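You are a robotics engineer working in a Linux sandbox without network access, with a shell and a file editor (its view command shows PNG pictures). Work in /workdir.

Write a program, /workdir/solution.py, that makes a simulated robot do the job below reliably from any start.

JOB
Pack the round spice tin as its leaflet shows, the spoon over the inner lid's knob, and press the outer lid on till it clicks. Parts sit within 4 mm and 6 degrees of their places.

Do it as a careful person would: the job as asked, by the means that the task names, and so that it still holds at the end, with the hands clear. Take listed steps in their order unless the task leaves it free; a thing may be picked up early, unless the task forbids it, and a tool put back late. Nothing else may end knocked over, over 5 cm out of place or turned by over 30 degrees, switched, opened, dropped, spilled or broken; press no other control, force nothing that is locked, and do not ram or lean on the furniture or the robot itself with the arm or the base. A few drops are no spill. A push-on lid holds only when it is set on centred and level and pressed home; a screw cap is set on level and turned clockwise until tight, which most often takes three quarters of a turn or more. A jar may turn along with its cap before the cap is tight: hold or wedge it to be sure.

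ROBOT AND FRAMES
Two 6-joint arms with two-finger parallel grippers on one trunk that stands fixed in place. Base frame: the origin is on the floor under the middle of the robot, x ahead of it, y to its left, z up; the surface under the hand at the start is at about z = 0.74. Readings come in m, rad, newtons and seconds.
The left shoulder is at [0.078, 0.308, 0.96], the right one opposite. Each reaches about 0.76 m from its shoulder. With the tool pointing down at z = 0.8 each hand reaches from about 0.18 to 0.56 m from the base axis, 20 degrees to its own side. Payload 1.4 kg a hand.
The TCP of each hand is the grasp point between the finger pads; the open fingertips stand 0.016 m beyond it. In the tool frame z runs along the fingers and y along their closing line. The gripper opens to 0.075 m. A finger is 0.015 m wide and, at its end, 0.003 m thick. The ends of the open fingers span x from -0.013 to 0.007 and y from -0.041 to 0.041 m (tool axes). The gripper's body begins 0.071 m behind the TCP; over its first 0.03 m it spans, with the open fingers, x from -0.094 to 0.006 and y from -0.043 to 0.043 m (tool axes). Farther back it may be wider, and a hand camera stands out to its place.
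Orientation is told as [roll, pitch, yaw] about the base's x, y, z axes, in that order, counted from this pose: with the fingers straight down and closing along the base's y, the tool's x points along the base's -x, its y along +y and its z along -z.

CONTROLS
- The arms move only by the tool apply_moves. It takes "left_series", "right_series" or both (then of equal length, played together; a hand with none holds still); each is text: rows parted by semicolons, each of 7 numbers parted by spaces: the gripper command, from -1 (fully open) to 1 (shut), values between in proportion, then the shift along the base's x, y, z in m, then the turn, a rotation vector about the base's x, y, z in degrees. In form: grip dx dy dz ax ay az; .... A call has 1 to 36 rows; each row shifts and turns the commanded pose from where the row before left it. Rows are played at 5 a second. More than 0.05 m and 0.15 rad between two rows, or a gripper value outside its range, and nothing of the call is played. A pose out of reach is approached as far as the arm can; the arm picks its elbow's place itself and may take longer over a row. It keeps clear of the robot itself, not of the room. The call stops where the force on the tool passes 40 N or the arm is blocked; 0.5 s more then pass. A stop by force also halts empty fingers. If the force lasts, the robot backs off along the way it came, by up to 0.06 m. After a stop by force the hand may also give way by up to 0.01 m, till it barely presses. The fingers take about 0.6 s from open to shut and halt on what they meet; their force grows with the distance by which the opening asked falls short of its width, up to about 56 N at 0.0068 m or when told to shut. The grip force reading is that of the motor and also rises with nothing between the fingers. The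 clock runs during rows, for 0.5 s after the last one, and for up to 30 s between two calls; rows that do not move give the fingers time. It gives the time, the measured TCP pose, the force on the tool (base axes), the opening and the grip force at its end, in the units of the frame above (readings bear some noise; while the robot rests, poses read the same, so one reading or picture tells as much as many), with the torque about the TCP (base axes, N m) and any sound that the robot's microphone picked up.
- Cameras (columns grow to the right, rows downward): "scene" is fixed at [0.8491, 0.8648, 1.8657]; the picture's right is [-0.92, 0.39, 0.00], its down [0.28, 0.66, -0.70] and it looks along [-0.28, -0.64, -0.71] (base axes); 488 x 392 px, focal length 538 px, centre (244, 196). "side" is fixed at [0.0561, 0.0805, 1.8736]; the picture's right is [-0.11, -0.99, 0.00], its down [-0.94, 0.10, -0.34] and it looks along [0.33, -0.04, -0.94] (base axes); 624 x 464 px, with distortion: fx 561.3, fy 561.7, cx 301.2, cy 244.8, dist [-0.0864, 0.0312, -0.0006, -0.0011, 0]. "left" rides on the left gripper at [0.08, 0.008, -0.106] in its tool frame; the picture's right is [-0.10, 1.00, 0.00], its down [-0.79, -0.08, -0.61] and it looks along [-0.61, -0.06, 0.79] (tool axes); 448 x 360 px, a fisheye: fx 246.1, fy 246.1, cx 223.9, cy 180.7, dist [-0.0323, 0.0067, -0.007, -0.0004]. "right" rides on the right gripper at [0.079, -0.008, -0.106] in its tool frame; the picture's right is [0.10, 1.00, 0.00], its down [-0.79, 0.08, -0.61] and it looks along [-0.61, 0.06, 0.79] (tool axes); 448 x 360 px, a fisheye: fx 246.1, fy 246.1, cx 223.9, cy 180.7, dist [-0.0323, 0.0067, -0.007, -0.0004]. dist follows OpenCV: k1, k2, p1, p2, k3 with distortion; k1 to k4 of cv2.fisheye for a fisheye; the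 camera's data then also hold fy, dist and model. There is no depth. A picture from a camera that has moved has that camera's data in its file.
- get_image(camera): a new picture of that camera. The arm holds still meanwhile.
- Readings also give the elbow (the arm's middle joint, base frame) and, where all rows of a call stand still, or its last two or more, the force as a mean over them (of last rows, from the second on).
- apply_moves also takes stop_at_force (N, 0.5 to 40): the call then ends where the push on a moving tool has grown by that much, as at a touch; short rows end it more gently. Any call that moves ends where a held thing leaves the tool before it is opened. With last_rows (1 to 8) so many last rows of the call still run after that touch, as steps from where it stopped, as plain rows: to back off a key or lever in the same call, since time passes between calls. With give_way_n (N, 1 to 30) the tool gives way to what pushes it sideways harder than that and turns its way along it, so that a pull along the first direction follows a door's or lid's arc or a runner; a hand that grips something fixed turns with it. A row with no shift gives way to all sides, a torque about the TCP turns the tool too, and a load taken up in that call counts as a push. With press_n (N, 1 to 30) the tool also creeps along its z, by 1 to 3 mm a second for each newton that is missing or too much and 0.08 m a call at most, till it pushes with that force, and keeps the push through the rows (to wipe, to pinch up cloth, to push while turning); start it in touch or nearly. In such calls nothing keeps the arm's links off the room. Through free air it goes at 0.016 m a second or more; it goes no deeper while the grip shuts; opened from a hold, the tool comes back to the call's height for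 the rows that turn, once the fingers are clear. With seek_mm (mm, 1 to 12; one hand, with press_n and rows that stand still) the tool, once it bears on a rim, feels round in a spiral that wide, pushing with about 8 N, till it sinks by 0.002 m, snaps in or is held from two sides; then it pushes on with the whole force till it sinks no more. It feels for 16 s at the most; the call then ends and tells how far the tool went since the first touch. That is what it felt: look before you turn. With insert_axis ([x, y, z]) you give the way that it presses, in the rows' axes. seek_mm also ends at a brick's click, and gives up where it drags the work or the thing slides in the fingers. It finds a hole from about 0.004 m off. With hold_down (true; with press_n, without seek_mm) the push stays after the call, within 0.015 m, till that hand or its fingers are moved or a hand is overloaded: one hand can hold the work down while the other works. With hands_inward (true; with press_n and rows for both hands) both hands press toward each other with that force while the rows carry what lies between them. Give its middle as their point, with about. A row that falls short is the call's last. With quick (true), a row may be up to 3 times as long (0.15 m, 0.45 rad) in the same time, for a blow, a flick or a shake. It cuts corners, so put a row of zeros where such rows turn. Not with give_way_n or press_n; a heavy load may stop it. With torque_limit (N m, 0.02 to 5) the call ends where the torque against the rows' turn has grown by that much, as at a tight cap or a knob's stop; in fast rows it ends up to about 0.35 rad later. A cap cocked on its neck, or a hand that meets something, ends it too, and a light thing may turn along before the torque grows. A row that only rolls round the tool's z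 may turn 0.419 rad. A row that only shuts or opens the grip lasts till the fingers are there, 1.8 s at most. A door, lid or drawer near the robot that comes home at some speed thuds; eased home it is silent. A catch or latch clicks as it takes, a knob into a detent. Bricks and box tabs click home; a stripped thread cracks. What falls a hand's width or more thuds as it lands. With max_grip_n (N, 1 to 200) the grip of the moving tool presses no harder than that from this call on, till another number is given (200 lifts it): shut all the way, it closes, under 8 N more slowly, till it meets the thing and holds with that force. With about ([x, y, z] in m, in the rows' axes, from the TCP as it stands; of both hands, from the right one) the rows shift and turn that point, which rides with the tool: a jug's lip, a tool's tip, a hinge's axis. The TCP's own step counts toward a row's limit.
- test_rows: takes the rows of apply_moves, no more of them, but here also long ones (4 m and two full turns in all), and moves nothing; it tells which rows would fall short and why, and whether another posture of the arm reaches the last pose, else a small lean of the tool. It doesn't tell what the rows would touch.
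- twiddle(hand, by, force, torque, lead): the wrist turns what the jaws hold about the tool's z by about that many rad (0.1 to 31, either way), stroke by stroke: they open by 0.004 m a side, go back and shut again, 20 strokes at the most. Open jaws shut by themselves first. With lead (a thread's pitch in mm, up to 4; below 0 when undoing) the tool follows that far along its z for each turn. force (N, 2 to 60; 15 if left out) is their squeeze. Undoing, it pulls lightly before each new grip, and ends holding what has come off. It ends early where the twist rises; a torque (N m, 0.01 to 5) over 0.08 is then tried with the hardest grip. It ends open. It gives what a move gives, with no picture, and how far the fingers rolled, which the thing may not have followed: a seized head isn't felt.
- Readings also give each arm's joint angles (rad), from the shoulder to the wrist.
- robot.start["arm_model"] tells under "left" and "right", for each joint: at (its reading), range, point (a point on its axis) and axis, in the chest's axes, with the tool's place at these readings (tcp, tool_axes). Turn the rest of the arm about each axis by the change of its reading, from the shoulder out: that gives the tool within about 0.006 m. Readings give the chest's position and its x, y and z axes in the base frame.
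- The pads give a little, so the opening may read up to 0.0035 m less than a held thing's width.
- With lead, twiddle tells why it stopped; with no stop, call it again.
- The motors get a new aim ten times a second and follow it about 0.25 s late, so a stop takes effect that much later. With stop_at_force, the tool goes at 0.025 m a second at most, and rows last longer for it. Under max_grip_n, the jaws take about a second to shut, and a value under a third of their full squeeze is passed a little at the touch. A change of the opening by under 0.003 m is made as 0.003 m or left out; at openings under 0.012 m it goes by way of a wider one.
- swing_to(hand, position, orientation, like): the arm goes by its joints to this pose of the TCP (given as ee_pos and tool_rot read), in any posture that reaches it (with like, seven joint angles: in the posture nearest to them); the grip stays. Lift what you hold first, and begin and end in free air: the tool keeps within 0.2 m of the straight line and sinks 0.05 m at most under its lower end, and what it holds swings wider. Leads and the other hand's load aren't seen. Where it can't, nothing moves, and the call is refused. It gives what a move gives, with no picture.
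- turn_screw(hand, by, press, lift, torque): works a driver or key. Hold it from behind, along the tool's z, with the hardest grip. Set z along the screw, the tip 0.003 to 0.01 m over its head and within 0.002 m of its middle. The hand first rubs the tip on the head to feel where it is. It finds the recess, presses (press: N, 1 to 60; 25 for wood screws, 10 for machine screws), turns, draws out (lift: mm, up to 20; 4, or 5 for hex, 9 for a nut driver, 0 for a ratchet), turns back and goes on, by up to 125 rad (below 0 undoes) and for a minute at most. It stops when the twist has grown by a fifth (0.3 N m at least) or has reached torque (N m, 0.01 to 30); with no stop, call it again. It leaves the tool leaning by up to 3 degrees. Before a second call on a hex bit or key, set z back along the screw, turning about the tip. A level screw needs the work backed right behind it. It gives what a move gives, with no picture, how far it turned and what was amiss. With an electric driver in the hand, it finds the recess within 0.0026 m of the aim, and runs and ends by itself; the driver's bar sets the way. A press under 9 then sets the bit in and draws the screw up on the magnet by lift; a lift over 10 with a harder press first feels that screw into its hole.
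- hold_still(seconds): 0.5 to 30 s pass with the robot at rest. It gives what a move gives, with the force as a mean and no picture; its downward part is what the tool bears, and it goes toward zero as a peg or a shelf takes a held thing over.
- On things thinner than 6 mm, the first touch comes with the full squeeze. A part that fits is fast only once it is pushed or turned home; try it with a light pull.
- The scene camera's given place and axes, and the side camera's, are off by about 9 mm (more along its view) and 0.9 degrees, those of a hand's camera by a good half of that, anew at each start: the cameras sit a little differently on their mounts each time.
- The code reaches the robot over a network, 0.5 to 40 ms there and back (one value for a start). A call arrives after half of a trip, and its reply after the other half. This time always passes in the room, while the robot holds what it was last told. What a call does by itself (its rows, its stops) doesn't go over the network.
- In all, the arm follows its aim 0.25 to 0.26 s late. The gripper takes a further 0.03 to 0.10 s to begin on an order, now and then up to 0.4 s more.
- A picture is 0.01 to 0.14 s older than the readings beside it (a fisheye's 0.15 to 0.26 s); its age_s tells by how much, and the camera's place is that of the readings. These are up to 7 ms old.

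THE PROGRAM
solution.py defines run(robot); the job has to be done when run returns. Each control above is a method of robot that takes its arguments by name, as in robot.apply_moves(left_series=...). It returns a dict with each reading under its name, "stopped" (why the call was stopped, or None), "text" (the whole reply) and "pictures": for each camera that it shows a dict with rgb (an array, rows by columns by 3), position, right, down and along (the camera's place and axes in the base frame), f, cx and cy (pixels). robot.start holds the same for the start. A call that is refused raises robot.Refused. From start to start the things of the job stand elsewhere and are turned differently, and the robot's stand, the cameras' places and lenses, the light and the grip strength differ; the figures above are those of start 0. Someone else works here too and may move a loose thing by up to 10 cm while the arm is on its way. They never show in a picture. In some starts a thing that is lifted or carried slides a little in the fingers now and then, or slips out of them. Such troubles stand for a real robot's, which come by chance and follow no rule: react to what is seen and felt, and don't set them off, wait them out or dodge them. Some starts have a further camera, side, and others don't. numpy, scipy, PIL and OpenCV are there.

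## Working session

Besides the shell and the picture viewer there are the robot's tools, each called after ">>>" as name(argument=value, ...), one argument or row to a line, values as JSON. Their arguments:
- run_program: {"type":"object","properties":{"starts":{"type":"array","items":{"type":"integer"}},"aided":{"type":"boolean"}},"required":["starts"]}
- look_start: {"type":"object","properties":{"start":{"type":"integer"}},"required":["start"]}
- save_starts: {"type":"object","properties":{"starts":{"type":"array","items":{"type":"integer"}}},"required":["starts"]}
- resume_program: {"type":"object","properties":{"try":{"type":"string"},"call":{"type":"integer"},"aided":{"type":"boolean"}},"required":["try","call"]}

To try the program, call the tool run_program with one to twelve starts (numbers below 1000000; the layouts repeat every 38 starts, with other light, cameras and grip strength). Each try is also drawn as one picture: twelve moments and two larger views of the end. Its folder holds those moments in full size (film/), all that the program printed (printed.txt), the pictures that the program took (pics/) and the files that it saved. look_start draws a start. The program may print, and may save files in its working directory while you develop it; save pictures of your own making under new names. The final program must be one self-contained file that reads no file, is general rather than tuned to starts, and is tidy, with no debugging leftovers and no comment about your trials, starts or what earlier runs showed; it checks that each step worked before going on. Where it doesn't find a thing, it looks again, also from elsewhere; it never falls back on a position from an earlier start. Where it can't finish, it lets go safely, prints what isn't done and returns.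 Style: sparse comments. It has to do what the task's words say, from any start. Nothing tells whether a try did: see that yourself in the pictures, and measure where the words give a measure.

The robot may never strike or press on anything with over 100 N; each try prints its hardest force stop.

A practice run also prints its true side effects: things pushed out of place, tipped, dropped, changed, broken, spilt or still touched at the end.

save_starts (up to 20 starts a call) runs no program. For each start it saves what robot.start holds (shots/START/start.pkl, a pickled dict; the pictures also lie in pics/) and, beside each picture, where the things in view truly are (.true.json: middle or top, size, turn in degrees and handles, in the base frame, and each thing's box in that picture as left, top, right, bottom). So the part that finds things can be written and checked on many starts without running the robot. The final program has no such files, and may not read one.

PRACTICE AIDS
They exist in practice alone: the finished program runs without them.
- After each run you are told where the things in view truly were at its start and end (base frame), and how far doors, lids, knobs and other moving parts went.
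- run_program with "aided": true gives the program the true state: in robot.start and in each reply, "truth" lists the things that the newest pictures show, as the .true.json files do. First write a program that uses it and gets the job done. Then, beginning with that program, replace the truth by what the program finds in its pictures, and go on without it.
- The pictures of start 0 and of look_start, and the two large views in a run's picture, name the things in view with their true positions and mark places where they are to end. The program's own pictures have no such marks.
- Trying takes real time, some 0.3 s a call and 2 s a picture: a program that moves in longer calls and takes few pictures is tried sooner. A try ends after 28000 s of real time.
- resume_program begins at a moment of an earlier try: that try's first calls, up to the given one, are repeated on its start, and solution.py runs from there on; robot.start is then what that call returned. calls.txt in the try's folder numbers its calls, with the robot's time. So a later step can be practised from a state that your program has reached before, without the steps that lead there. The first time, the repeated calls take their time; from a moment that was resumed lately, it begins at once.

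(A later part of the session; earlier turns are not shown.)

```bash
cd /workdir && cat src/30_belief.py src/55_scene.py
```

```text
# ---------------------------------------------------------------- what is known

class Belief:
    """One Gaussian over the arms' errors and the things' places, in named slots."""

    def __init__(self):
        self.mean, self.covariance, self.slots = np.zeros(0), np.zeros((0, 0)), {}

    def __getitem__(self, key):
        return self.mean[self.slots[key]]

    def spread(self, key):
        return np.sqrt(np.diag(self.covariance)[self.slots[key]])

    def reset(self, key, spread):
        if key not in self.slots:
            more = len(spread)
            self.slots[key] = len(self.mean) + np.arange(more)
            self.mean, self.covariance = np.pad(self.mean, (0, more)), np.pad(self.covariance, (0, more))
        self.fade(key, spread, 0.0)

    def fade(self, key, spread, keep=1.0):
        i = self.slots[key]
        keep = np.broadcast_to(keep, i.shape)
        self.mean[i] *= keep
        self.covariance[i] *= keep[:, None]
        self.covariance[:, i] *= keep
        self.covariance[i, i] += np.square(spread)

    def index(self, keys):
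        return np.concatenate([self.slots[key] for key in keys])

    def values(self, i, x):
        mean = self.mean.copy()
        mean[i] = x
        return {key: mean[slot] for key, slot in self.slots.items()}

    def condition(self, i, mean, covariance):
        before = self.covariance[np.ix_(i, i)]
        gain = np.linalg.solve(before, self.covariance[i]).T
        self.mean += gain @ (mean - self.mean[i])
        self.covariance += gain @ (covariance - before) @ gain.T
        self.covariance = (self.covariance + self.covariance.T) / 2


def slack(across=0.0, height=0.0, tilt=0.0, yaw=0.0):
    return np.maximum([across, across, height, tilt, tilt, yaw], 1e-5)


class Grip:
    """Where the fingertips take a thing (x, z in its frame), and the hand's headings relative to it."""

    def __init__(self, x, z, width, opening, force, turns=None, cost=0.0):
        self.point, self.width, self.opening, self.force = np.array([x, 0, z]), width, opening, force
        self.turns, self.cost = turns, cost

    def hold(self, turned, pitch):
        """The tool's pose in the thing's frame."""
        R = tool_axes(turned, pitch)
        return Pose(self.point - R @ FINGERTIP, R)


class Shape:
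    """Edges to fit (on the table, in the hand and in the tin), of which so many have to match.

    The solids are upright cylinders (x, radius, bottom, top).
    """

    def __init__(self, outlines, solids, grips=(), telling=1, held=None):
        self.outlines, self.held, self.packed = outlines, held or outlines, outlines
        self.solids, self.grips, self.telling = solids, grips, telling
        self.radius = max([x + radius for x, radius, _, _ in solids], default=0.0)
        self.height = max([top for _, _, _, top in solids], default=0.0)


class Thing:
    """A part: it stands on the table, or rides on its carrier (the tin or a hand)."""

    def __init__(self, belief, name, shape):
        self.belief, self.name, self.shape = belief, name, shape
        self.carrier = self.rest = None
        self.doubted, self.sightings, self.colours = False, 0, []

    @property
    def known(self):
        return self.rest is not None

    @property
    def outlines(self):
        if self.carrier is None:
            return self.shape.outlines
        return self.shape.held if isinstance(self.carrier, Arm) else self.shape.packed

    @property
    def keys(self):
        return [self.name] + (self.carrier.keys if self.carrier else [])

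    def local_at(self, values):
        return self.rest @ Pose(values[self.name][:3], turn(values[self.name][3:]))

    def pose_at(self, values):
        return self.carrier.pose_at(values) @ self.local_at(values) if self.carrier else self.local_at(values)

    @property
    def local(self):
        return self.local_at(self.belief)

    @property
    def pose(self):
        return self.pose_at(self.belief)

    @property
    def xy(self):
        return self.pose.p[:2]

    def put(self, pose, spread, carrier=None):
        self.carrier, self.rest = carrier, carrier.pose.inv() @ pose if carrier else pose
        self.belief.reset(self.name, spread)

    def loosen(self, spread):
        self.belief.fade(self.name, spread)

    def hides(self, points, eye):
        """Which of the points (base frame) this thing hides from the eye."""
        pose = self.pose
        P, E = pose.into(points), pose.into(eye)
        ray, hidden = E - P, np.zeros(len(P), bool)
        rise = np.maximum(ray[:, 2], 1e-6)
        for x, radius, bottom, top in self.shape.solids:
            start = P[:, :2] - [x, 0]
            first, last = np.clip((bottom - P[:, 2]) / rise, 0, 1), np.clip((top - P[:, 2]) / rise, 0, 1)
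            nearest = np.clip(-(start * ray[:, :2]).sum(1) / ((ray[:, :2] ** 2).sum(1) + 1e-12), first, last)
            through = np.linalg.norm(start + nearest[:, None] * ray[:, :2], axis=1) < radius + 0.0015
            if self.shape is TIN:
                leaves = np.linalg.norm(start + last[:, None] * ray[:, :2], axis=1) > radius - 0.003
                through = np.where(np.linalg.norm(start, axis=1) < radius, leaves, through)
            hidden |= through & (P[:, 2] < top - 0.002)
        return hidden


NEAR, FAR = (0.0, 1), (-1, 0.15)
TIN = Shape([round_outline(0.0902, 0.056, 140, contrast=WARMER)], [(0, 0.090, 0, 0.056)])
# In the leaflet's order: the colour features against the table, and the contrast from the spice to steel.
SPICES = {"salt": ((0.2, -0.51, -0.14), None),
          "fenugreek": ((-0.6, -0.08, 0.67), (0.4, -0.3, -0.7)),
          "chilli": ((-0.8, 0.69, -0.92), (0.3, -0.6, 0.4)),
          "turmeric": ((-0.5, 1.16, 1.0), (0.1, -0.5, -0.35)),
          "pepper": ((-1.15, -0.43, -0.16), (1, 0, 0)),
          "coriander": ((-0.2, -0.08, 0.05), (0.8, -1, -0.4)),
          "cumin": ((-0.8, 0.13, -0.05), (0.8, -0.6, -0.1))}
CUP_RADIUS, CUP_HEIGHT = 0.028, 0.042
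CUP_GRIP = Grip(0, 0.035, 0.055, OPEN, 30)


def cup_shape(to_steel):
    """The rim from inside and outside, and the edges of the coloured band."""
    def rim(radius, contrast, **kind):
        return round_outline(radius, CUP_HEIGHT, 48, contrast=contrast, **kind)

    if to_steel is None:
        edges = held = [rim(0.0278, WARMER), rim(0.0278, DARKER)]
        to_steel = (-0.5, 1, 0)
    else:
        edges = held = [rim(0.0265, to_steel, blur=-0.85), rim(0.0278, WARMER, facing=(-1, 0))]
    if to_steel[0] > 0.5:
        # Under the hand the far rim mirrors the black gripper and looks as dark as the spice.
        held = [rim(0.0265, to_steel, blur=-0.85, facing=(-0.4, 1)), rim(0.0278, to_steel, facing=(-1, -0.6))]
    band = [round_outline(0.0267, z, 40, contrast=tuple(sign * c for c in to_steel), facing=(0.3, 1), tells=False)
            for z, sign in ((0.0306, -1), (0.014, 1))]
    return Shape(edges + band, [(0, CUP_RADIUS, 0, CUP_HEIGHT)], [CUP_GRIP], held=held + band)


CUPS = {name: cup_shape(to_steel) for name, (_, to_steel) in SPICES.items()}
INNER_LID = Shape([round_outline(0.0862, 0.0033, 120, contrast=WARMER, blur=-0.3),
                   round_outline(0.0076, 0.003, 20, contrast=BRIGHTER, facing=NEAR, blur=-0.5),
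                   round_outline(0.0078, 0.0205, 20, contrast=BRIGHTER, facing=FAR, blur=-0.2)],
                  [(0, 0.086, 0, 0.003), (0, 0.0075, 0, 0.022)], [Grip(0, 0.008, 0.015, 0.042, 45)], 3)
INNER_LID.packed = [round_outline(0.0862, 0.002, 120, contrast=DARKER)] + INNER_LID.outlines[1:]
OUTER_LID = Shape([round_outline(0.0898, 0.0249, 100, contrast=WARMER, facing=(-0.45, 1), blur=-0.25),
                   round_outline(0.0872, 0.0286, 100, facing=(-1, -0.45), blur=-0.1),
                   round_outline(0.0935, 0.0122, 100, contrast=WARMER, facing=(-0.1, 1)),
                   round_outline(0.0150, 0.0487, 32, contrast=BRIGHTER, facing=FAR)],
                  [(0, 0.094, 0, 0.012), (0, 0.090, 0, 0.030), (0, 0.015, 0, 0.050)], [Grip(0, 0.036, 0.030, 0.058, 56)], 3)
BOWL = 0.055
ENDWISE = np.radians([0, 25, -25, 50, -50, 180, 155, -155, 130, -130])
SPOON = Shape([round_outline(0.0127, 0.008, 32, facing=FAR), round_outline(0.0127, 0.0, 32, facing=NEAR, blur=-0.5),
               round_outline(-0.009, 0.008, 24, facing=FAR, blur=0.6), round_outline(-0.009, 0.001, 24, facing=NEAR),
               round_outline(0.0141, 0.014, 32, BOWL, facing=(-1, 0.4)),
               straight_outline([[(0.015, y, 0.006), (0.039, y, 0.006), (0, np.sign(y), 0)]
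                                 for y in (-0.0047, 0.0047)], 0.002, blur=0.45)],
              [(0, 0.0125, 0, 0.008), (0.027, 0.014, 0, 0.002), (BOWL, 0.015, 0, 0.014)],
              [Grip(0.026, 0.002, 0.009, 0.030, 45, [0.0]), Grip(0.026, 0.002, 0.009, 0.030, 45, [np.pi]),
               Grip(BOWL, 0.006, 0.028, 0.050, 30, ENDWISE, 1.5), Grip(0, 0.002, 0.025, 0.047, 30, ENDWISE, 1.0)], 5)
# The leaflet's frame has its origin in the middle of the lower edge and x pointing into the stand.
LEAFLET_HALF, LEAFLET_DEPTH, LEAFLET_HEIGHT = 0.21, 0.193, 0.265
LEAFLET = Shape([straight_outline([[(0, -LEAFLET_HALF, 0.003), (0, LEAFLET_HALF, 0.003), (-1, 0, 0)]] + [
    [(0, y, 0.003), (LEAFLET_DEPTH / 2, y, LEAFLET_HEIGHT / 2), (0, np.sign(y), 0)]
    for y in (-LEAFLET_HALF, LEAFLET_HALF)], 0.012, contrast=WARMER)], [])

# ---------------------------------------------------------------- finding things

COLOUR_SPREAD = np.array([0.25, 0.12, 0.08])


def colour_distances(colour):
    return {name: norm((usual - colour) / COLOUR_SPREAD) for name, (usual, _) in SPICES.items()}


class Scene:
    """Finds the things in the hands' pictures and keeps track of them."""

    def __init__(self, robot):
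        self.robot, self.belief = robot, Belief()
        self.arms = {hand: Arm(robot, self.belief, hand) for hand in SIDE}
        self.tin, self.inner, self.outer, self.spoon, self.leaflet, self.trial = (
            Thing(self.belief, name, shape) for name, shape in (
                ("tin", TIN), ("inner lid", INNER_LID), ("outer lid", OUTER_LID), ("spoon", SPOON),
                ("leaflet", LEAFLET), ("trial", TIN)))
        self.things, self.cups = [self.tin, self.inner, self.outer, self.spoon], []
        self.spices, self.numbers, self.leaflet_votes = {}, itertools.count(1), 0.0
        self.pictures = {hand: Picture(robot.start["pictures"][hand]) for hand in SIDE}

    def get(self, name):
        """The thing of this name, if it is known where it is."""
        thing = self.spices.get(name) or next((thing for thing in self.things if thing.name == name), None)
        return thing if thing and thing.known and (thing.carrier or not thing.doubted) else None

    def picture(self, arm):
        self.pictures[arm.hand] = Picture(self.robot.get_image(camera=arm.hand)["pictures"][arm.hand])
        return self.pictures[arm.hand]

    def look(self, arm, search=False):
        picture = self.picture(arm)
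        view = View(arm, picture, self.things)
        unsure = arm.hand if self.belief.spread(arm.hand)[3:5].max() > 0.03 else None
        if self.spoon.known and self.belief.spread("spoon")[5] > 0.06:
            unsure = unsure or "spoon"
        view.learn(self.things, unsure)
        for thing in sorted(self.things, key=lambda t: t is not self.tin):
            if thing is arm.load and view.match.get(thing, 1) < 0.55:
                view.refit(thing, slack(0.004, 0.004, 0.1, 0.15))
            elif view.misses(thing):
                view.refit(thing, slack(0.005, yaw=0.15 * self.shows_yaw(thing)))
            if view.confirms(thing) or view.misses(thing):
                thing.doubted = view.misses(thing)
                thing.sightings = 0 if thing.doubted else thing.sightings + 1
        if search or any(view.misses(thing) and not thing.carrier for thing in self.things):
            self.find_discs(view)
            self.find_cups(view)
            self.find_spoon(view)
        for cup in self.cups:
            if view.confirms(cup) and view.share[cup] > 0.8 and not cup.carrier:
                cup.colours.append((view.spice_colour(cup.pose), view.match[cup] / norm(cup.pose.p - view.camera.p) ** 2))
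        self.name_cups()
        return view

    def grasped(self, arm, thing, grip):
        pose = thing.pose if thing.shape is SPOON else Pose(thing.pose.p, rz(heading_of(arm.hand, arm.pose)))
        shift = arm.pose.R[:, 1] * arm.pose.into(pose.out(grip.point))[1]
        thing.put(pose.moved(-shift), [0.0015, 0.001, 0.0015, 0.02, 0.03, 0.15 * (thing.shape is SPOON) + 1e-5], arm)
        arm.load, arm.held_width = thing, arm.width

    def released(self, arm, z, carrier):
        thing, pose, arm.load = arm.load, upright(arm.load), None
        thing.put(Pose(at(pose.p, z), pose.R), slack(0.0015, 0.0004, 0.003, 0.1 * (thing.shape is SPOON)), carrier)

    def shows_yaw(self, thing):
        return thing.shape is SPOON or any(t.carrier is thing and norm(t.rest.p[:2]) > 0.02 for t in self.things)

    def anywhere(self, thing):
        return slack(0.1, 0.0003, 0.002, 0.3 * self.shows_yaw(thing))

    def wanted(self, view, thing):
        return not thing.carrier and not view.confirms(thing)

    def vacant(self, view, xy, radius):
        """No thing that the picture confirms, or that is being used, stands in the way."""
        return all(norm(t.pose.out(np.array([x, 0, 0]))[:2] - xy) > r + radius - 0.012
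                   for t in self.things if t.known and not self.wanted(view, t) and not isinstance(t.carrier, Arm)
                   for x, r, _, _ in t.shape.solids)

    def attempt(self, view, shape, pose, reach, share=0.5):
        """How well a thing of this shape fits near the pose, if that share of it is in sight."""
        self.trial.shape = shape
        self.trial.put(pose, self.anywhere(self.trial))
        parts = view.parts([self.trial])
        if view.share[self.trial] < share or len(parts) < shape.telling:
            return 0.0
        fit = view.fit(parts, None, reach)
        return (fit.matches[self.trial] + fit.weakest[self.trial]) / 2 - 0.01 * max(fit.strain - 8, 0)

    def accept(self, view, thing, pose, reach):
        thing.put(pose, self.anywhere(thing))
        view.learn([thing], None, reach)
        thing.doubted, thing.sightings = not view.confirms(thing), 1

    def find_discs(self, view):
        for _ in range(3):
            places, trials = view.places(0.006), []
            discs = [thing for thing in (self.tin, self.inner, self.outer) if self.wanted(view, thing)]
            tops = {thing: thing.shape.outlines[0].points[0, 2] * UP for thing in discs}
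            for disc in discs if len(places) else ():
                votes = view.votes([disc.shape.outlines[0].only(np.s_[::3])], places, 0.0, 3.0)
                for ray in view.camera.into(places[peaks(places, votes, 0.08, 0.05, 3)] + tops[disc]):
                    poses = {thing: Pose(view.ground(ray, TABLE + top[2]) - top) for thing, top in tops.items()}
                    trials += [(self.attempt(view, thing.shape, pose, 12), thing, pose)
                               for thing, pose in poses.items() if self.vacant(view, pose.p[:2], 0.085)]
            match, thing, pose = max(trials, key=lambda trial: trial[0], default=(0, None, None))
            if match < 0.7:
                return
            self.accept(view, thing, pose, 12)

    def find_cups(self, view):
        places = view.places(0.003)
        votes = view.votes([round_outline(0.027, 0.042, 20)], places, 0.0, 1.2)
        for ray in view.camera.into(places[peaks(places, votes, 0.22, 0.04, 12)] + CUP_HEIGHT * UP):
            pose, behind = Pose(at(view.ground(ray, TABLE + CUP_HEIGHT), TABLE)), view.ground(ray, TABLE)
            if not self.vacant(view, pose.p[:2], 0.028):
                continue
            # The foot of a cup behind can look like a rim.
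            needed = 0.68 if self.vacant(view, behind[:2], 0.028) else 0.85
            colour = view.spice_colour(pose)
            name, distance = min(colour_distances(colour).items(), key=lambda item: item[1])
            if distance < 4 and self.attempt(view, CUPS[name], pose, 4, 0.6) > needed:
                cup = Thing(self.belief, f"cup {next(self.numbers)}", CUPS[name])
                for old in [c for c in self.cups if self.wanted(view, c) and norm(c.xy - pose.p[:2]) < 0.04]:
                    self.forget(old)
                self.cups.append(cup)
                self.things.append(cup)
                self.accept(view, cup, pose, 4)
                cup.colours.append((colour, 1.0))

    def forget(self, cup):
        self.cups.remove(cup)
        self.things.remove(cup)

    def name_cups(self):
        """Give each spice that is still on the table the cup that suits its colour best."""
        used = {name: cup for name, cup in self.spices.items() if cup.carrier}
        cups = [cup for cup in self.cups if not cup.carrier]
        names = [name for name in SPICES if name not in used]
        cost = np.zeros((len(cups), len(names)))
        for row, cup in zip(cost, cups):
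            colours, weights = zip(*cup.colours)
            distance = colour_distances(np.average(colours, 0, weights))
            row[:] = [min(distance[name], 5) ** 2 + 8 * cup.doubted for name in names]
        self.spices = {**used, **{names[j]: cups[i] for i, j in zip(*linear_sum_assignment(cost)) if cost[i, j] < 25}}
        for name, cup in self.spices.items():
            cup.shape = CUPS[name]
        for cup in cups:
            if cup.doubted and cup not in self.spices.values():
                self.forget(cup)

    def find_spoon(self, view):
        places = view.places(0.0025)
        if not self.wanted(view, self.spoon) or not len(places):
            return
        votes = view.votes([round_outline(0.0135, 0.011, 14)], places, 0.0, 1.2)
        ends = [places[k] for k in peaks(places, votes, 0.15, 0.012, 40) if self.vacant(view, places[k, :2], 0.02)]
        if not ends:
            return
        yaws = np.tile(np.radians(np.arange(0, 360, 3.0)), 2 * len(ends))
        rings = np.repeat(ends, 240, 0)
        rings[:, :2] -= along(yaws).T * np.tile(np.repeat([0.0, BOWL], 120), len(ends))[:, None]
        votes = view.votes([SPOON.outlines[k].only(np.s_[::2]) for k in (0, 2, 4, 5)], rings, yaws, 1.2)
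        poses = [Pose(rings[k], rz(yaws[k])) for k in peaks(rings, votes, 0.15, 0.02, 3)]
        poses += [pose @ Pose([BOWL, 0, 0], rz(np.pi)) for pose in poses[:1]]
        match, pose = max([(self.attempt(view, SPOON, pose, 4, 0.92), pose) for pose in poses
                           if view.shows_spoon(pose)], key=lambda trial: trial[0], default=(0, None))
        if match > 0.55:
            self.accept(view, self.spoon, pose, 4)

    def find_leaflet(self, view):
        x, y, yaws = (a.ravel() for a in np.meshgrid(np.arange(0.5, 0.85, 0.008), np.arange(-0.3, 0.3, 0.012),
                                                     np.arange(-0.45, 0.46, 0.04)))
        places = np.stack([x, y, np.full(len(x), TABLE)], 1)
        votes = self.leaflet_votes = self.leaflet_votes + view.votes(LEAFLET.outlines, places, yaws, 2.5)
        if votes.max() > 0.12:
            self.leaflet.put(Pose(places[votes.argmax()], rz(yaws[votes.argmax()])), slack())
```

>>> run_program(
  starts=[0,5,2,9,3,17],
  aided=true,
)

```text
start 0: the program ran to its end; ended at 562 s after 364 calls; force stops 0; side effects: dabba cover is still touched; picture: runs/013_start0/film.png
truly, at the start (base frame, m): round spice tin middle [0.487, -0.097, 0.768], turned -86.0 degrees; salt cup middle [0.284, 0.165, 0.761], turned 14.0 degrees; turmeric cup middle [0.335, 0.073, 0.761], turned 174.0 degrees; chilli cup middle [0.558, 0.303, 0.761], turned -73.0 degrees; fenugreek cup middle [0.562, 0.074, 0.761], turned -179.0 degrees; cumin cup middle [0.441, 0.095, 0.761], turned -47.0 degrees; coriander cup middle [0.501, 0.198, 0.761], turned -58.0 degrees; pepper cup middle [0.287, 0.284, 0.761], turned 109.0 degrees; flat inner lid middle [0.35, -0.342, 0.751], turned -161.0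 degrees; brass spice spoon middle [0.336, -0.131, 0.747], turned 57.0 degrees; deep outer lid middle [0.619, -0.369, 0.765], turned 43.0 degrees; upright skewer middle [0.575, 0.565, 0.82], turned -90.0 degrees; three-armed handle middle [0.637, 0.44, 0.756], turned -90.0 degrees; upright skewer middle [0.645, 0.565, 0.82], turned -90.0 degrees; skewer peg board middle [0.645, 0.565, 0.751], turned -90.0 degrees
truly, at the end (base frame, m): round spice tin middle [0.487, -0.097, 0.768], turned -86.0 degrees; salt cup middle [0.487, -0.097, 0.765], turned -23.0 degrees; turmeric cup middle [0.432, -0.083, 0.765], turned 101.0 degrees; chilli cup middle [0.446, -0.139, 0.765], turned -177.0 degrees; fenugreek cup middle [0.502, -0.154, 0.765], turned -171.0 degrees; cumin cup middle [0.545, -0.111, 0.765], turned -112.0 degrees; coriander cup middle [0.53, -0.055, 0.765], turned -123.0 degrees; pepper cup middle [0.471, -0.04, 0.765], turned 104.0 degrees; flat inner lid middle [0.389, -0.416, 0.758], turned -128.0 degrees; brass spice spoon middle [0.336, -0.131, 0.747], turned 57.0 degrees; deep outer lid middle [0.619, -0.369, 0.765], turned 43.0 degrees; upright skewer middle [0.575, 0.565, 0.82], turned -90.0 degrees; three-armed handle middle [0.637, 0.44, 0.756], turned -90.0 degrees; upright skewer middle [0.645, 0.565, 0.82], turned -90.0 degrees
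chilli: it is no longer where it was
inner lid: something is in the way of setting it down
ay of setting it down

During handling of the above exception, another exception occurred:

Traceback (most recent call last):
  File "solution.py", line 1712, in run
    try: J=rb.job=Packing(rb); main(J,rb) if 'main' in globals() else J.run()
                                                                      ~~~~~^^
  File "solution.py", line 1634, in run
    self.recover(name)
    ~~~~~~~~~~~~^^^^^^
  File "solution.py", line 1611, in recover
    self.set_down(arm, Pose(spot, rz(bearing(arm.load.pose.R[:, 0]))))
    ~~~~~~~~~~~~~^^^^^^^^^^^^^^^^^^^^^^^^^^^^^^^^^^^^^^^^^^^^^^^^^^^^^
  File "solution.py", line 1472, in set_down
    self.land(arm, lambda: spot, 0.01, 0.005)
    ~~~~~~~~~^^^^^^^^^^^^^^^^^^^^^^^^^^^^^^^^
  File "solution.py", line 1459, in land
    raise Trouble("something is in the way of setting it down")
<run_path>.Trouble: something is in the way of setting it down

ERR inn 333.7 out 302.3 spo 176.3 sal 0.0 fen 1.2 chi 0.7 tur 1.3 pep 1.2 cor 2.4 cum 2.0 spoonyaw 11.6 z -6 0 0
tin moved 0 nudges 1 calls 365 pics 107 t 562 cpu 45

start 5: the program ran to its end; ended at 593 s after 384 calls; force stops 0; side effects: none; picture: runs/013_start5/film.png
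truly, at the start (base frame, m): round spice tin middle [0.443, -0.2, 0.768], turned -96.0 degrees; salt cup middle [0.42, 0.086, 0.761], turned -4.0 degrees; turmeric cup middle [0.241, -0.027, 0.761], turned 56.0 degrees; chilli cup middle [0.516, 0.169, 0.761], turned -2.0 degrees; fenugreek cup middle [0.529, -0.032, 0.761], turned 107.0 degrees; cumin cup middle [0.381, 0.187, 0.761], turned -119.0 degrees; coriander cup middle [0.365, -0.01, 0.761], turned -70.0 degrees; pepper cup middle [0.288, 0.092, 0.761], turned 67.0 degrees; flat inner lid middle [0.351, -0.42, 0.751], turned -94.0 degrees; brass spice spoon middle [0.266, -0.249, 0.747], turned -130.0 degrees; deep outer lid middle [0.583, -0.471, 0.765], turned -22.0 degrees
truly, at the end (base frame, m): round spice tin middle [0.443, -0.201, 0.768], turned -96.0 degrees; salt cup middle [0.443, -0.2, 0.765], turned -36.0 degrees; turmeric cup middle [0.39, -0.173, 0.765], turned -39.0 degrees; chilli cup middle [0.395, -0.232, 0.765], turned -96.0 degrees; fenugreek cup middle [0.449, -0.258, 0.765], turned -11.0 degrees; cumin cup middle [0.494, -0.226, 0.765], turned 135.0 degrees; coriander cup middle [0.492, -0.168, 0.765], turned -95.0 degrees; pepper cup middle [0.441, -0.142, 0.765], turned 79.0 degrees; flat inner lid middle [0.443, -0.201, 0.797], turned -57.0 degrees; brass spice spoon middle [0.467, -0.186, 0.796], turned 34.0 degrees; deep outer lid middle [0.443, -0.201, 0.81], turned 11.0 degrees; upright skewer middle [0.525, 0.465, 0.82], turned -90.0 degrees; upright skewer middle [0.595, 0.465, 0.82], turned -90.0 degrees; three-armed handle middle [0.587, 0.34, 0.756], turned -90.0 degrees; skewer peg board middle [0.595, 0.465, 0.751], turned -90.0 degrees; iron drip dish middle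 [0.585, 0.64, 0.753], turned -90.0 degrees
ERR inn 0.0 out 0.0 spo 1.0 sal 1.0 fen 2.7 chi 1.0 tur 2.4 pep 1.9 cor 1.2 cum 1.3 spoonyaw 0.5 z 46 49 45
tin moved 1 nudges 1 calls 385 pics 112 t 593 cpu 46

start 2: the program ran to its end; ended at 14 s after 6 calls; force stops 0; side effects: none; picture: runs/013_start2/film.png
truly, at the start (base frame, m): round spice tin middle [0.449, -0.074, 0.768], turned -63.0 degrees; salt cup middle [0.272, 0.272, 0.761], turned -86.0 degrees; turmeric cup middle [0.253, 0.048, 0.761], turned -178.0 degrees; chilli cup middle [0.431, 0.188, 0.761], turned -123.0 degrees; fenugreek cup middle [0.265, -0.042, 0.761], turned 130.0 degrees; cumin cup middle [0.457, 0.29, 0.761], turned -13.0 degrees; coriander cup middle [0.525, 0.145, 0.761], turned -30.0 degrees; pepper cup middle [0.261, 0.146, 0.761], turned 145.0 degrees; flat inner lid middle [0.281, -0.323, 0.751], turned -86.0 degrees; brass spice spoon middle [0.221, -0.158, 0.747], turned -17.0 degrees; deep outer lid middle [0.496, -0.339, 0.765], turned 97.0 degrees; upright skewer middle [0.525, 0.565, 0.82], turned -90.0 degrees; three-armed handle middle [0.587, 0.44, 0.756], turned -90.0 degrees; upright skewer middle [0.595, 0.565, 0.82], turned -90.0 degrees; skewer peg board middle [0.595, 0.565, 0.751], turned -90.0 degrees
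truly, at the end (base frame, m): round spice tin middle [0.449, -0.074, 0.768], turned -63.0 degrees; salt cup middle [0.272, 0.272, 0.761], turned -86.0 degrees; turmeric cup middle [0.253, 0.048, 0.761], turned -178.0 degrees; chilli cup middle [0.431, 0.188, 0.761], turned -123.0 degrees; fenugreek cup middle [0.265, -0.042, 0.761], turned 130.0 degrees; cumin cup middle [0.457, 0.29, 0.761], turned -13.0 degrees; coriander cup middle [0.525, 0.145, 0.761], turned -30.0 degrees; pepper cup middle [0.261, 0.146, 0.761], turned 145.0 degrees; flat inner lid middle [0.281, -0.323, 0.751], turned -86.0 degrees; brass spice spoon middle [0.221, -0.158, 0.747], turned -17.0 degrees; deep outer lid middle [0.496, -0.339, 0.765], turned 97.0 degrees; upright skewer middle [0.525, 0.565, 0.82], turned -90.0 degrees; three-armed handle middle [0.587, 0.44, 0.756], turned -90.0 degrees; upright skewer middle [0.595, 0.565, 0.82], turned -90.0 degrees; spice tin leaflet middle [0.698, -0.006, 0.873], turned -90.0 degrees; skewer peg board middle [0.595, 0.565, 0.751], turned -90.0 degrees
Traceback (most recent call last):
  File "solution.py", line 1712, in run
    try: J=rb.job=Packing(rb); main(J,rb) if 'main' in globals() else J.run()
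                                                                      ~~~~~^^
  File "solution.py", line 1624, in run
    self.survey(NAMES, thorough=True)
    ~~~~~~~~~~~^^^^^^^^^^^^^^^^^^^^^^
  File "solution.py", line 1361, in survey
    self.go(arm, pose)
    ~~~~~~~^^^^^^^^^^^
  File "solution.py", line 1334, in go
    arm.travel(*plan_route(self.scene, arm, pose))
    ~~~~~~~~~~^^^^^^^^^^^^^^^^^^^^^^^^^^^^^^^^^^^^
  File "solution.py", line 760, in travel
    raise Trouble(f"the {self.hand} arm was stopped on its way ({self.stopped})")
<run_path>.Trouble: the right arm was stopped on its way (None)

ERR inn 300.4 out 269.1 spo 266.2 sal 388.6 fen 228.3 chi 312.4 tur 184.2 pep 232.6 cor 175.2 cum 367.4 spoonyaw -77.0 z 0 0 0
tin moved 0 nudges 0 calls 7 pics 2 t 14 cpu 4

start 9: the program ran to its end; ended at 509 s after 310 calls; force stops 0; side effects: dabba tin is still touched; dabba cumin is still touched; picture: runs/013_start9/film.png
truly, at the start (base frame, m): round spice tin middle [0.475, -0.075, 0.768], turned -90.0 degrees; salt cup middle [0.334, 0.194, 0.761], turned 1.0 degrees; turmeric cup middle [0.305, -0.01, 0.761], turned -177.0 degrees; chilli cup middle [0.616, 0.078, 0.761], turned -71.0 degrees; fenugreek cup middle [0.51, 0.168, 0.761], turned -10.0 degrees; cumin cup middle [0.374, 0.099, 0.761], turned -109.0 degrees; coriander cup middle [0.7, 0.273, 0.761], turned 83.0 degrees; pepper cup middle [0.602, 0.301, 0.761], turned -8.0 degrees; flat inner lid middle [0.381, -0.31, 0.751], turned -93.0 degrees; brass spice spoon middle [0.345, -0.142, 0.747], turned 109.0 degrees; deep outer lid middle [0.615, -0.354, 0.765], turned -96.0 degrees; upright skewer middle [0.575, 0.565, 0.82], turned -90.0 degrees; three-armed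 handle middle [0.637, 0.44, 0.756], turned -90.0 degrees; upright skewer middle [0.645, 0.565, 0.82], turned -90.0 degrees
truly, at the end (base frame, m): round spice tin middle [0.366, -0.048, 0.768], turned -100.0 degrees; salt cup middle [0.365, -0.048, 0.765], turned -42.0 degrees; turmeric cup middle [0.323, -0.007, 0.765], turned 74.0 degrees; chilli cup middle [0.319, -0.083, 0.765], turned -168.0 degrees; fenugreek cup middle [0.373, -0.106, 0.765], turned -32.0 degrees; cumin cup middle [0.319, -0.006, 0.803], turned 177.0 degrees; coriander cup middle [0.419, -0.02, 0.765], turned 12.0 degrees; pepper cup middle [0.375, 0.012, 0.765], turned -48.0 degrees; flat inner lid middle [0.381, -0.31, 0.751], turned -93.0 degrees; brass spice spoon middle [0.327, -0.15, 0.747], turned 144.0 degrees; deep outer lid middle [0.615, -0.354, 0.765], turned -96.0 degrees; upright skewer middle [0.575, 0.565, 0.82], turned -90.0 degrees; three-armed handle middle [0.637, 0.44, 0.756], turned -90.0 degrees; upright skewer middle [0.645, 0.565, 0.82], turned -90.0 degrees
fenugreek: it slipped from the fingers
cumin: the tin is no longer where it was
o longer where it was

During handling of the above exception, another exception occurred:

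Traceback (most recent call last):
  File "solution.py", line 1712, in run
    try: J=rb.job=Packing(rb); main(J,rb) if 'main' in globals() else J.run()
                                                                      ~~~~~^^
  File "solution.py", line 1634, in run
    self.recover(name)
    ~~~~~~~~~~~~^^^^^^
  File "solution.py", line 1611, in recover
    self.set_down(arm, Pose(spot, rz(bearing(arm.load.pose.R[:, 0]))))
    ~~~~~~~~~~~~~^^^^^^^^^^^^^^^^^^^^^^^^^^^^^^^^^^^^^^^^^^^^^^^^^^^^^
  File "solution.py", line 1472, in set_down
    self.land(arm, lambda: spot, 0.01, 0.005)
    ~~~~~~~~~^^^^^^^^^^^^^^^^^^^^^^^^^^^^^^^^
  File "solution.py", line 1459, in land
    raise Trouble("something is in the way of setting it down")
<run_path>.Trouble: something is in the way of setting it down

ERR inn 262.4 out 394.5 spo 119.8 sal 1.0 fen 6.6 chi 6.5 tur 14.4 pep 9.6 cor 3.2 cum 120.4 spoonyaw 113.6 z 0 0 0
tin moved 112 nudges 0 calls 311 pics 94 t 509 cpu 43

start 3: the program ran to its end; ended at 283 s after 173 calls; force stops 0; side effects: none; picture: runs/013_start3/film.png
truly, at the start (base frame, m): round spice tin middle [0.544, -0.038, 0.768], turned -93.0 degrees; salt cup middle [0.384, 0.009, 0.761], turned 151.0 degrees; turmeric cup middle [0.353, -0.184, 0.761], turned -144.0 degrees; chilli cup middle [0.459, 0.28, 0.761], turned -160.0 degrees; fenugreek cup middle [0.552, 0.175, 0.761], turned -37.0 degrees; cumin cup middle [0.353, 0.284, 0.761], turned 179.0 degrees; coriander cup middle [0.279, 0.168, 0.761], turned 46.0 degrees; pepper cup middle [0.272, -0.006, 0.761], turned -30.0 degrees; flat inner lid middle [0.362, -0.363, 0.751], turned -133.0 degrees; brass spice spoon middle [0.443, 0.167, 0.747], turned -85.0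 degrees; deep outer lid middle [0.62, -0.341, 0.765], turned 16.0 degrees
truly, at the end (base frame, m): round spice tin middle [0.544, -0.038, 0.768], turned -93.0 degrees; salt cup middle [0.544, -0.039, 0.765], turned 144.0 degrees; turmeric cup middle [0.353, -0.184, 0.761], turned -144.0 degrees; chilli cup middle [0.459, 0.28, 0.761], turned -160.0 degrees; fenugreek cup middle [0.377, -0.063, 0.761], turned 142.0 degrees; cumin cup middle [0.353, 0.284, 0.761], turned 179.0 degrees; coriander cup middle [0.279, 0.168, 0.761], turned 46.0 degrees; pepper cup middle [0.272, -0.006, 0.761], turned -30.0 degrees; flat inner lid middle [0.362, -0.363, 0.751], turned -133.0 degrees; brass spice spoon middle [0.443, 0.167, 0.747], turned -85.0 degrees; deep outer lid middle [0.62, -0.341, 0.765], turned 16.0 degrees; upright skewer middle [0.575, 0.565, 0.82], turned -90.0 degrees; spice tin leaflet middle [0.772, 0.04, 0.873], turned -91.0 degrees; three-armed handle middle [0.637, 0.44, 0.756], turned -90.0 degrees; upright skewer middle [0.645, 0.565, 0.82], turned -90.0 degrees
fenugreek: it slipped from the fingers
fenugreek: the tin is no longer where it was
fenugreek: the tin is no longer where it was
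fenugreek: the tin is no longer where it was
fenugreek: the tin is no longer where it was
ERR inn 372.5 out 312.4 spo 255.3 sal 1.0 fen 197.6 chi 372.5 tur 197.5 pep 243.7 cor 332.7 cum 407.0 spoonyaw -145.0 z 0 0 0
tin moved 0 nudges 0 calls 174 pics 59 t 283 cpu 37

start 17: the program ran to its end; ended at 568 s after 356 calls; force stops 0; side effects: dabba cumin is still touched; picture: runs/013_start17/film.png
truly, at the start (base frame, m): round spice tin middle [0.488, -0.072, 0.768], turned -96.0 degrees; salt cup middle [0.332, 0.231, 0.761], turned 16.0 degrees; turmeric cup middle [0.302, 0.132, 0.761], turned 76.0 degrees; chilli cup middle [0.676, 0.249, 0.761], turned -140.0 degrees; fenugreek cup middle [0.655, 0.089, 0.761], turned 80.0 degrees; cumin cup middle [0.486, 0.243, 0.761], turned 12.0 degrees; coriander cup middle [0.529, 0.124, 0.761], turned -163.0 degrees; pepper cup middle [0.426, 0.148, 0.761], turned -34.0 degrees; flat inner lid middle [0.39, -0.336, 0.751], turned -93.0 degrees; brass spice spoon middle [0.642, -0.125, 0.747], turned 99.0 degrees; deep outer lid middle [0.608, -0.316, 0.765], turned -84.0 degrees; upright skewer middle [0.625, 0.565, 0.82], turned -90.0 degrees
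truly, at the end (base frame, m): round spice tin middle [0.486, -0.072, 0.768], turned -97.0 degrees; salt cup middle [0.487, -0.073, 0.765], turned -56.0 degrees; turmeric cup middle [0.429, -0.061, 0.765], turned -13.0 degrees; chilli cup middle [0.449, -0.115, 0.765], turned 174.0 degrees; fenugreek cup middle [0.505, -0.127, 0.765], turned 116.0 degrees; cumin cup middle [0.314, -0.002, 0.771], turned -129.0 degrees; coriander cup middle [0.527, -0.028, 0.765], turned 152.0 degrees; pepper cup middle [0.469, -0.017, 0.765], turned -1.0 degrees; flat inner lid middle [0.39, -0.336, 0.751], turned -93.0 degrees; brass spice spoon middle [0.642, -0.125, 0.747], turned 99.0 degrees; deep outer lid middle [0.608, -0.316, 0.765], turned -84.0 degrees; upright skewer middle [0.625, 0.565, 0.82], turned -90.0 degrees
fenugreek: it slipped from the fingers
cumin: the tin is no longer where it was
cumin: the tin is no longer where it was
o longer where it was

During handling of the above exception, another exception occurred:

Traceback (most recent call last):
  File "solution.py", line 1712, in run
    try: J=rb.job=Packing(rb); main(J,rb) if 'main' in globals() else J.run()
                                                                      ~~~~~^^
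  File "solution.py", line 1634, in run
    self.recover(name)
    ~~~~~~~~~~~~^^^^^^
  File "solution.py", line 1611, in recover
    self.set_down(arm, Pose(spot, rz(bearing(arm.load.pose.R[:, 0]))))
    ~~~~~~~~~~~~~^^^^^^^^^^^^^^^^^^^^^^^^^^^^^^^^^^^^^^^^^^^^^^^^^^^^^
  File "solution.py", line 1472, in set_down
    self.land(arm, lambda: spot, 0.01, 0.005)
    ~~~~~~~~~^^^^^^^^^^^^^^^^^^^^^^^^^^^^^^^^
  File "solution.py", line 1459, in land
    raise Trouble("something is in the way of setting it down")
<run_path>.Trouble: something is in the way of setting it down

ERR inn 280.9 out 272.8 spo 179.8 sal 1.4 fen 0.8 chi 1.6 tur 0.8 pep 1.2 cor 2.5 cum 243.0 spoonyaw 50.7 z 0 0 0
tin moved 2 nudges 0 calls 357 pics 109 t 568 cpu 51
```

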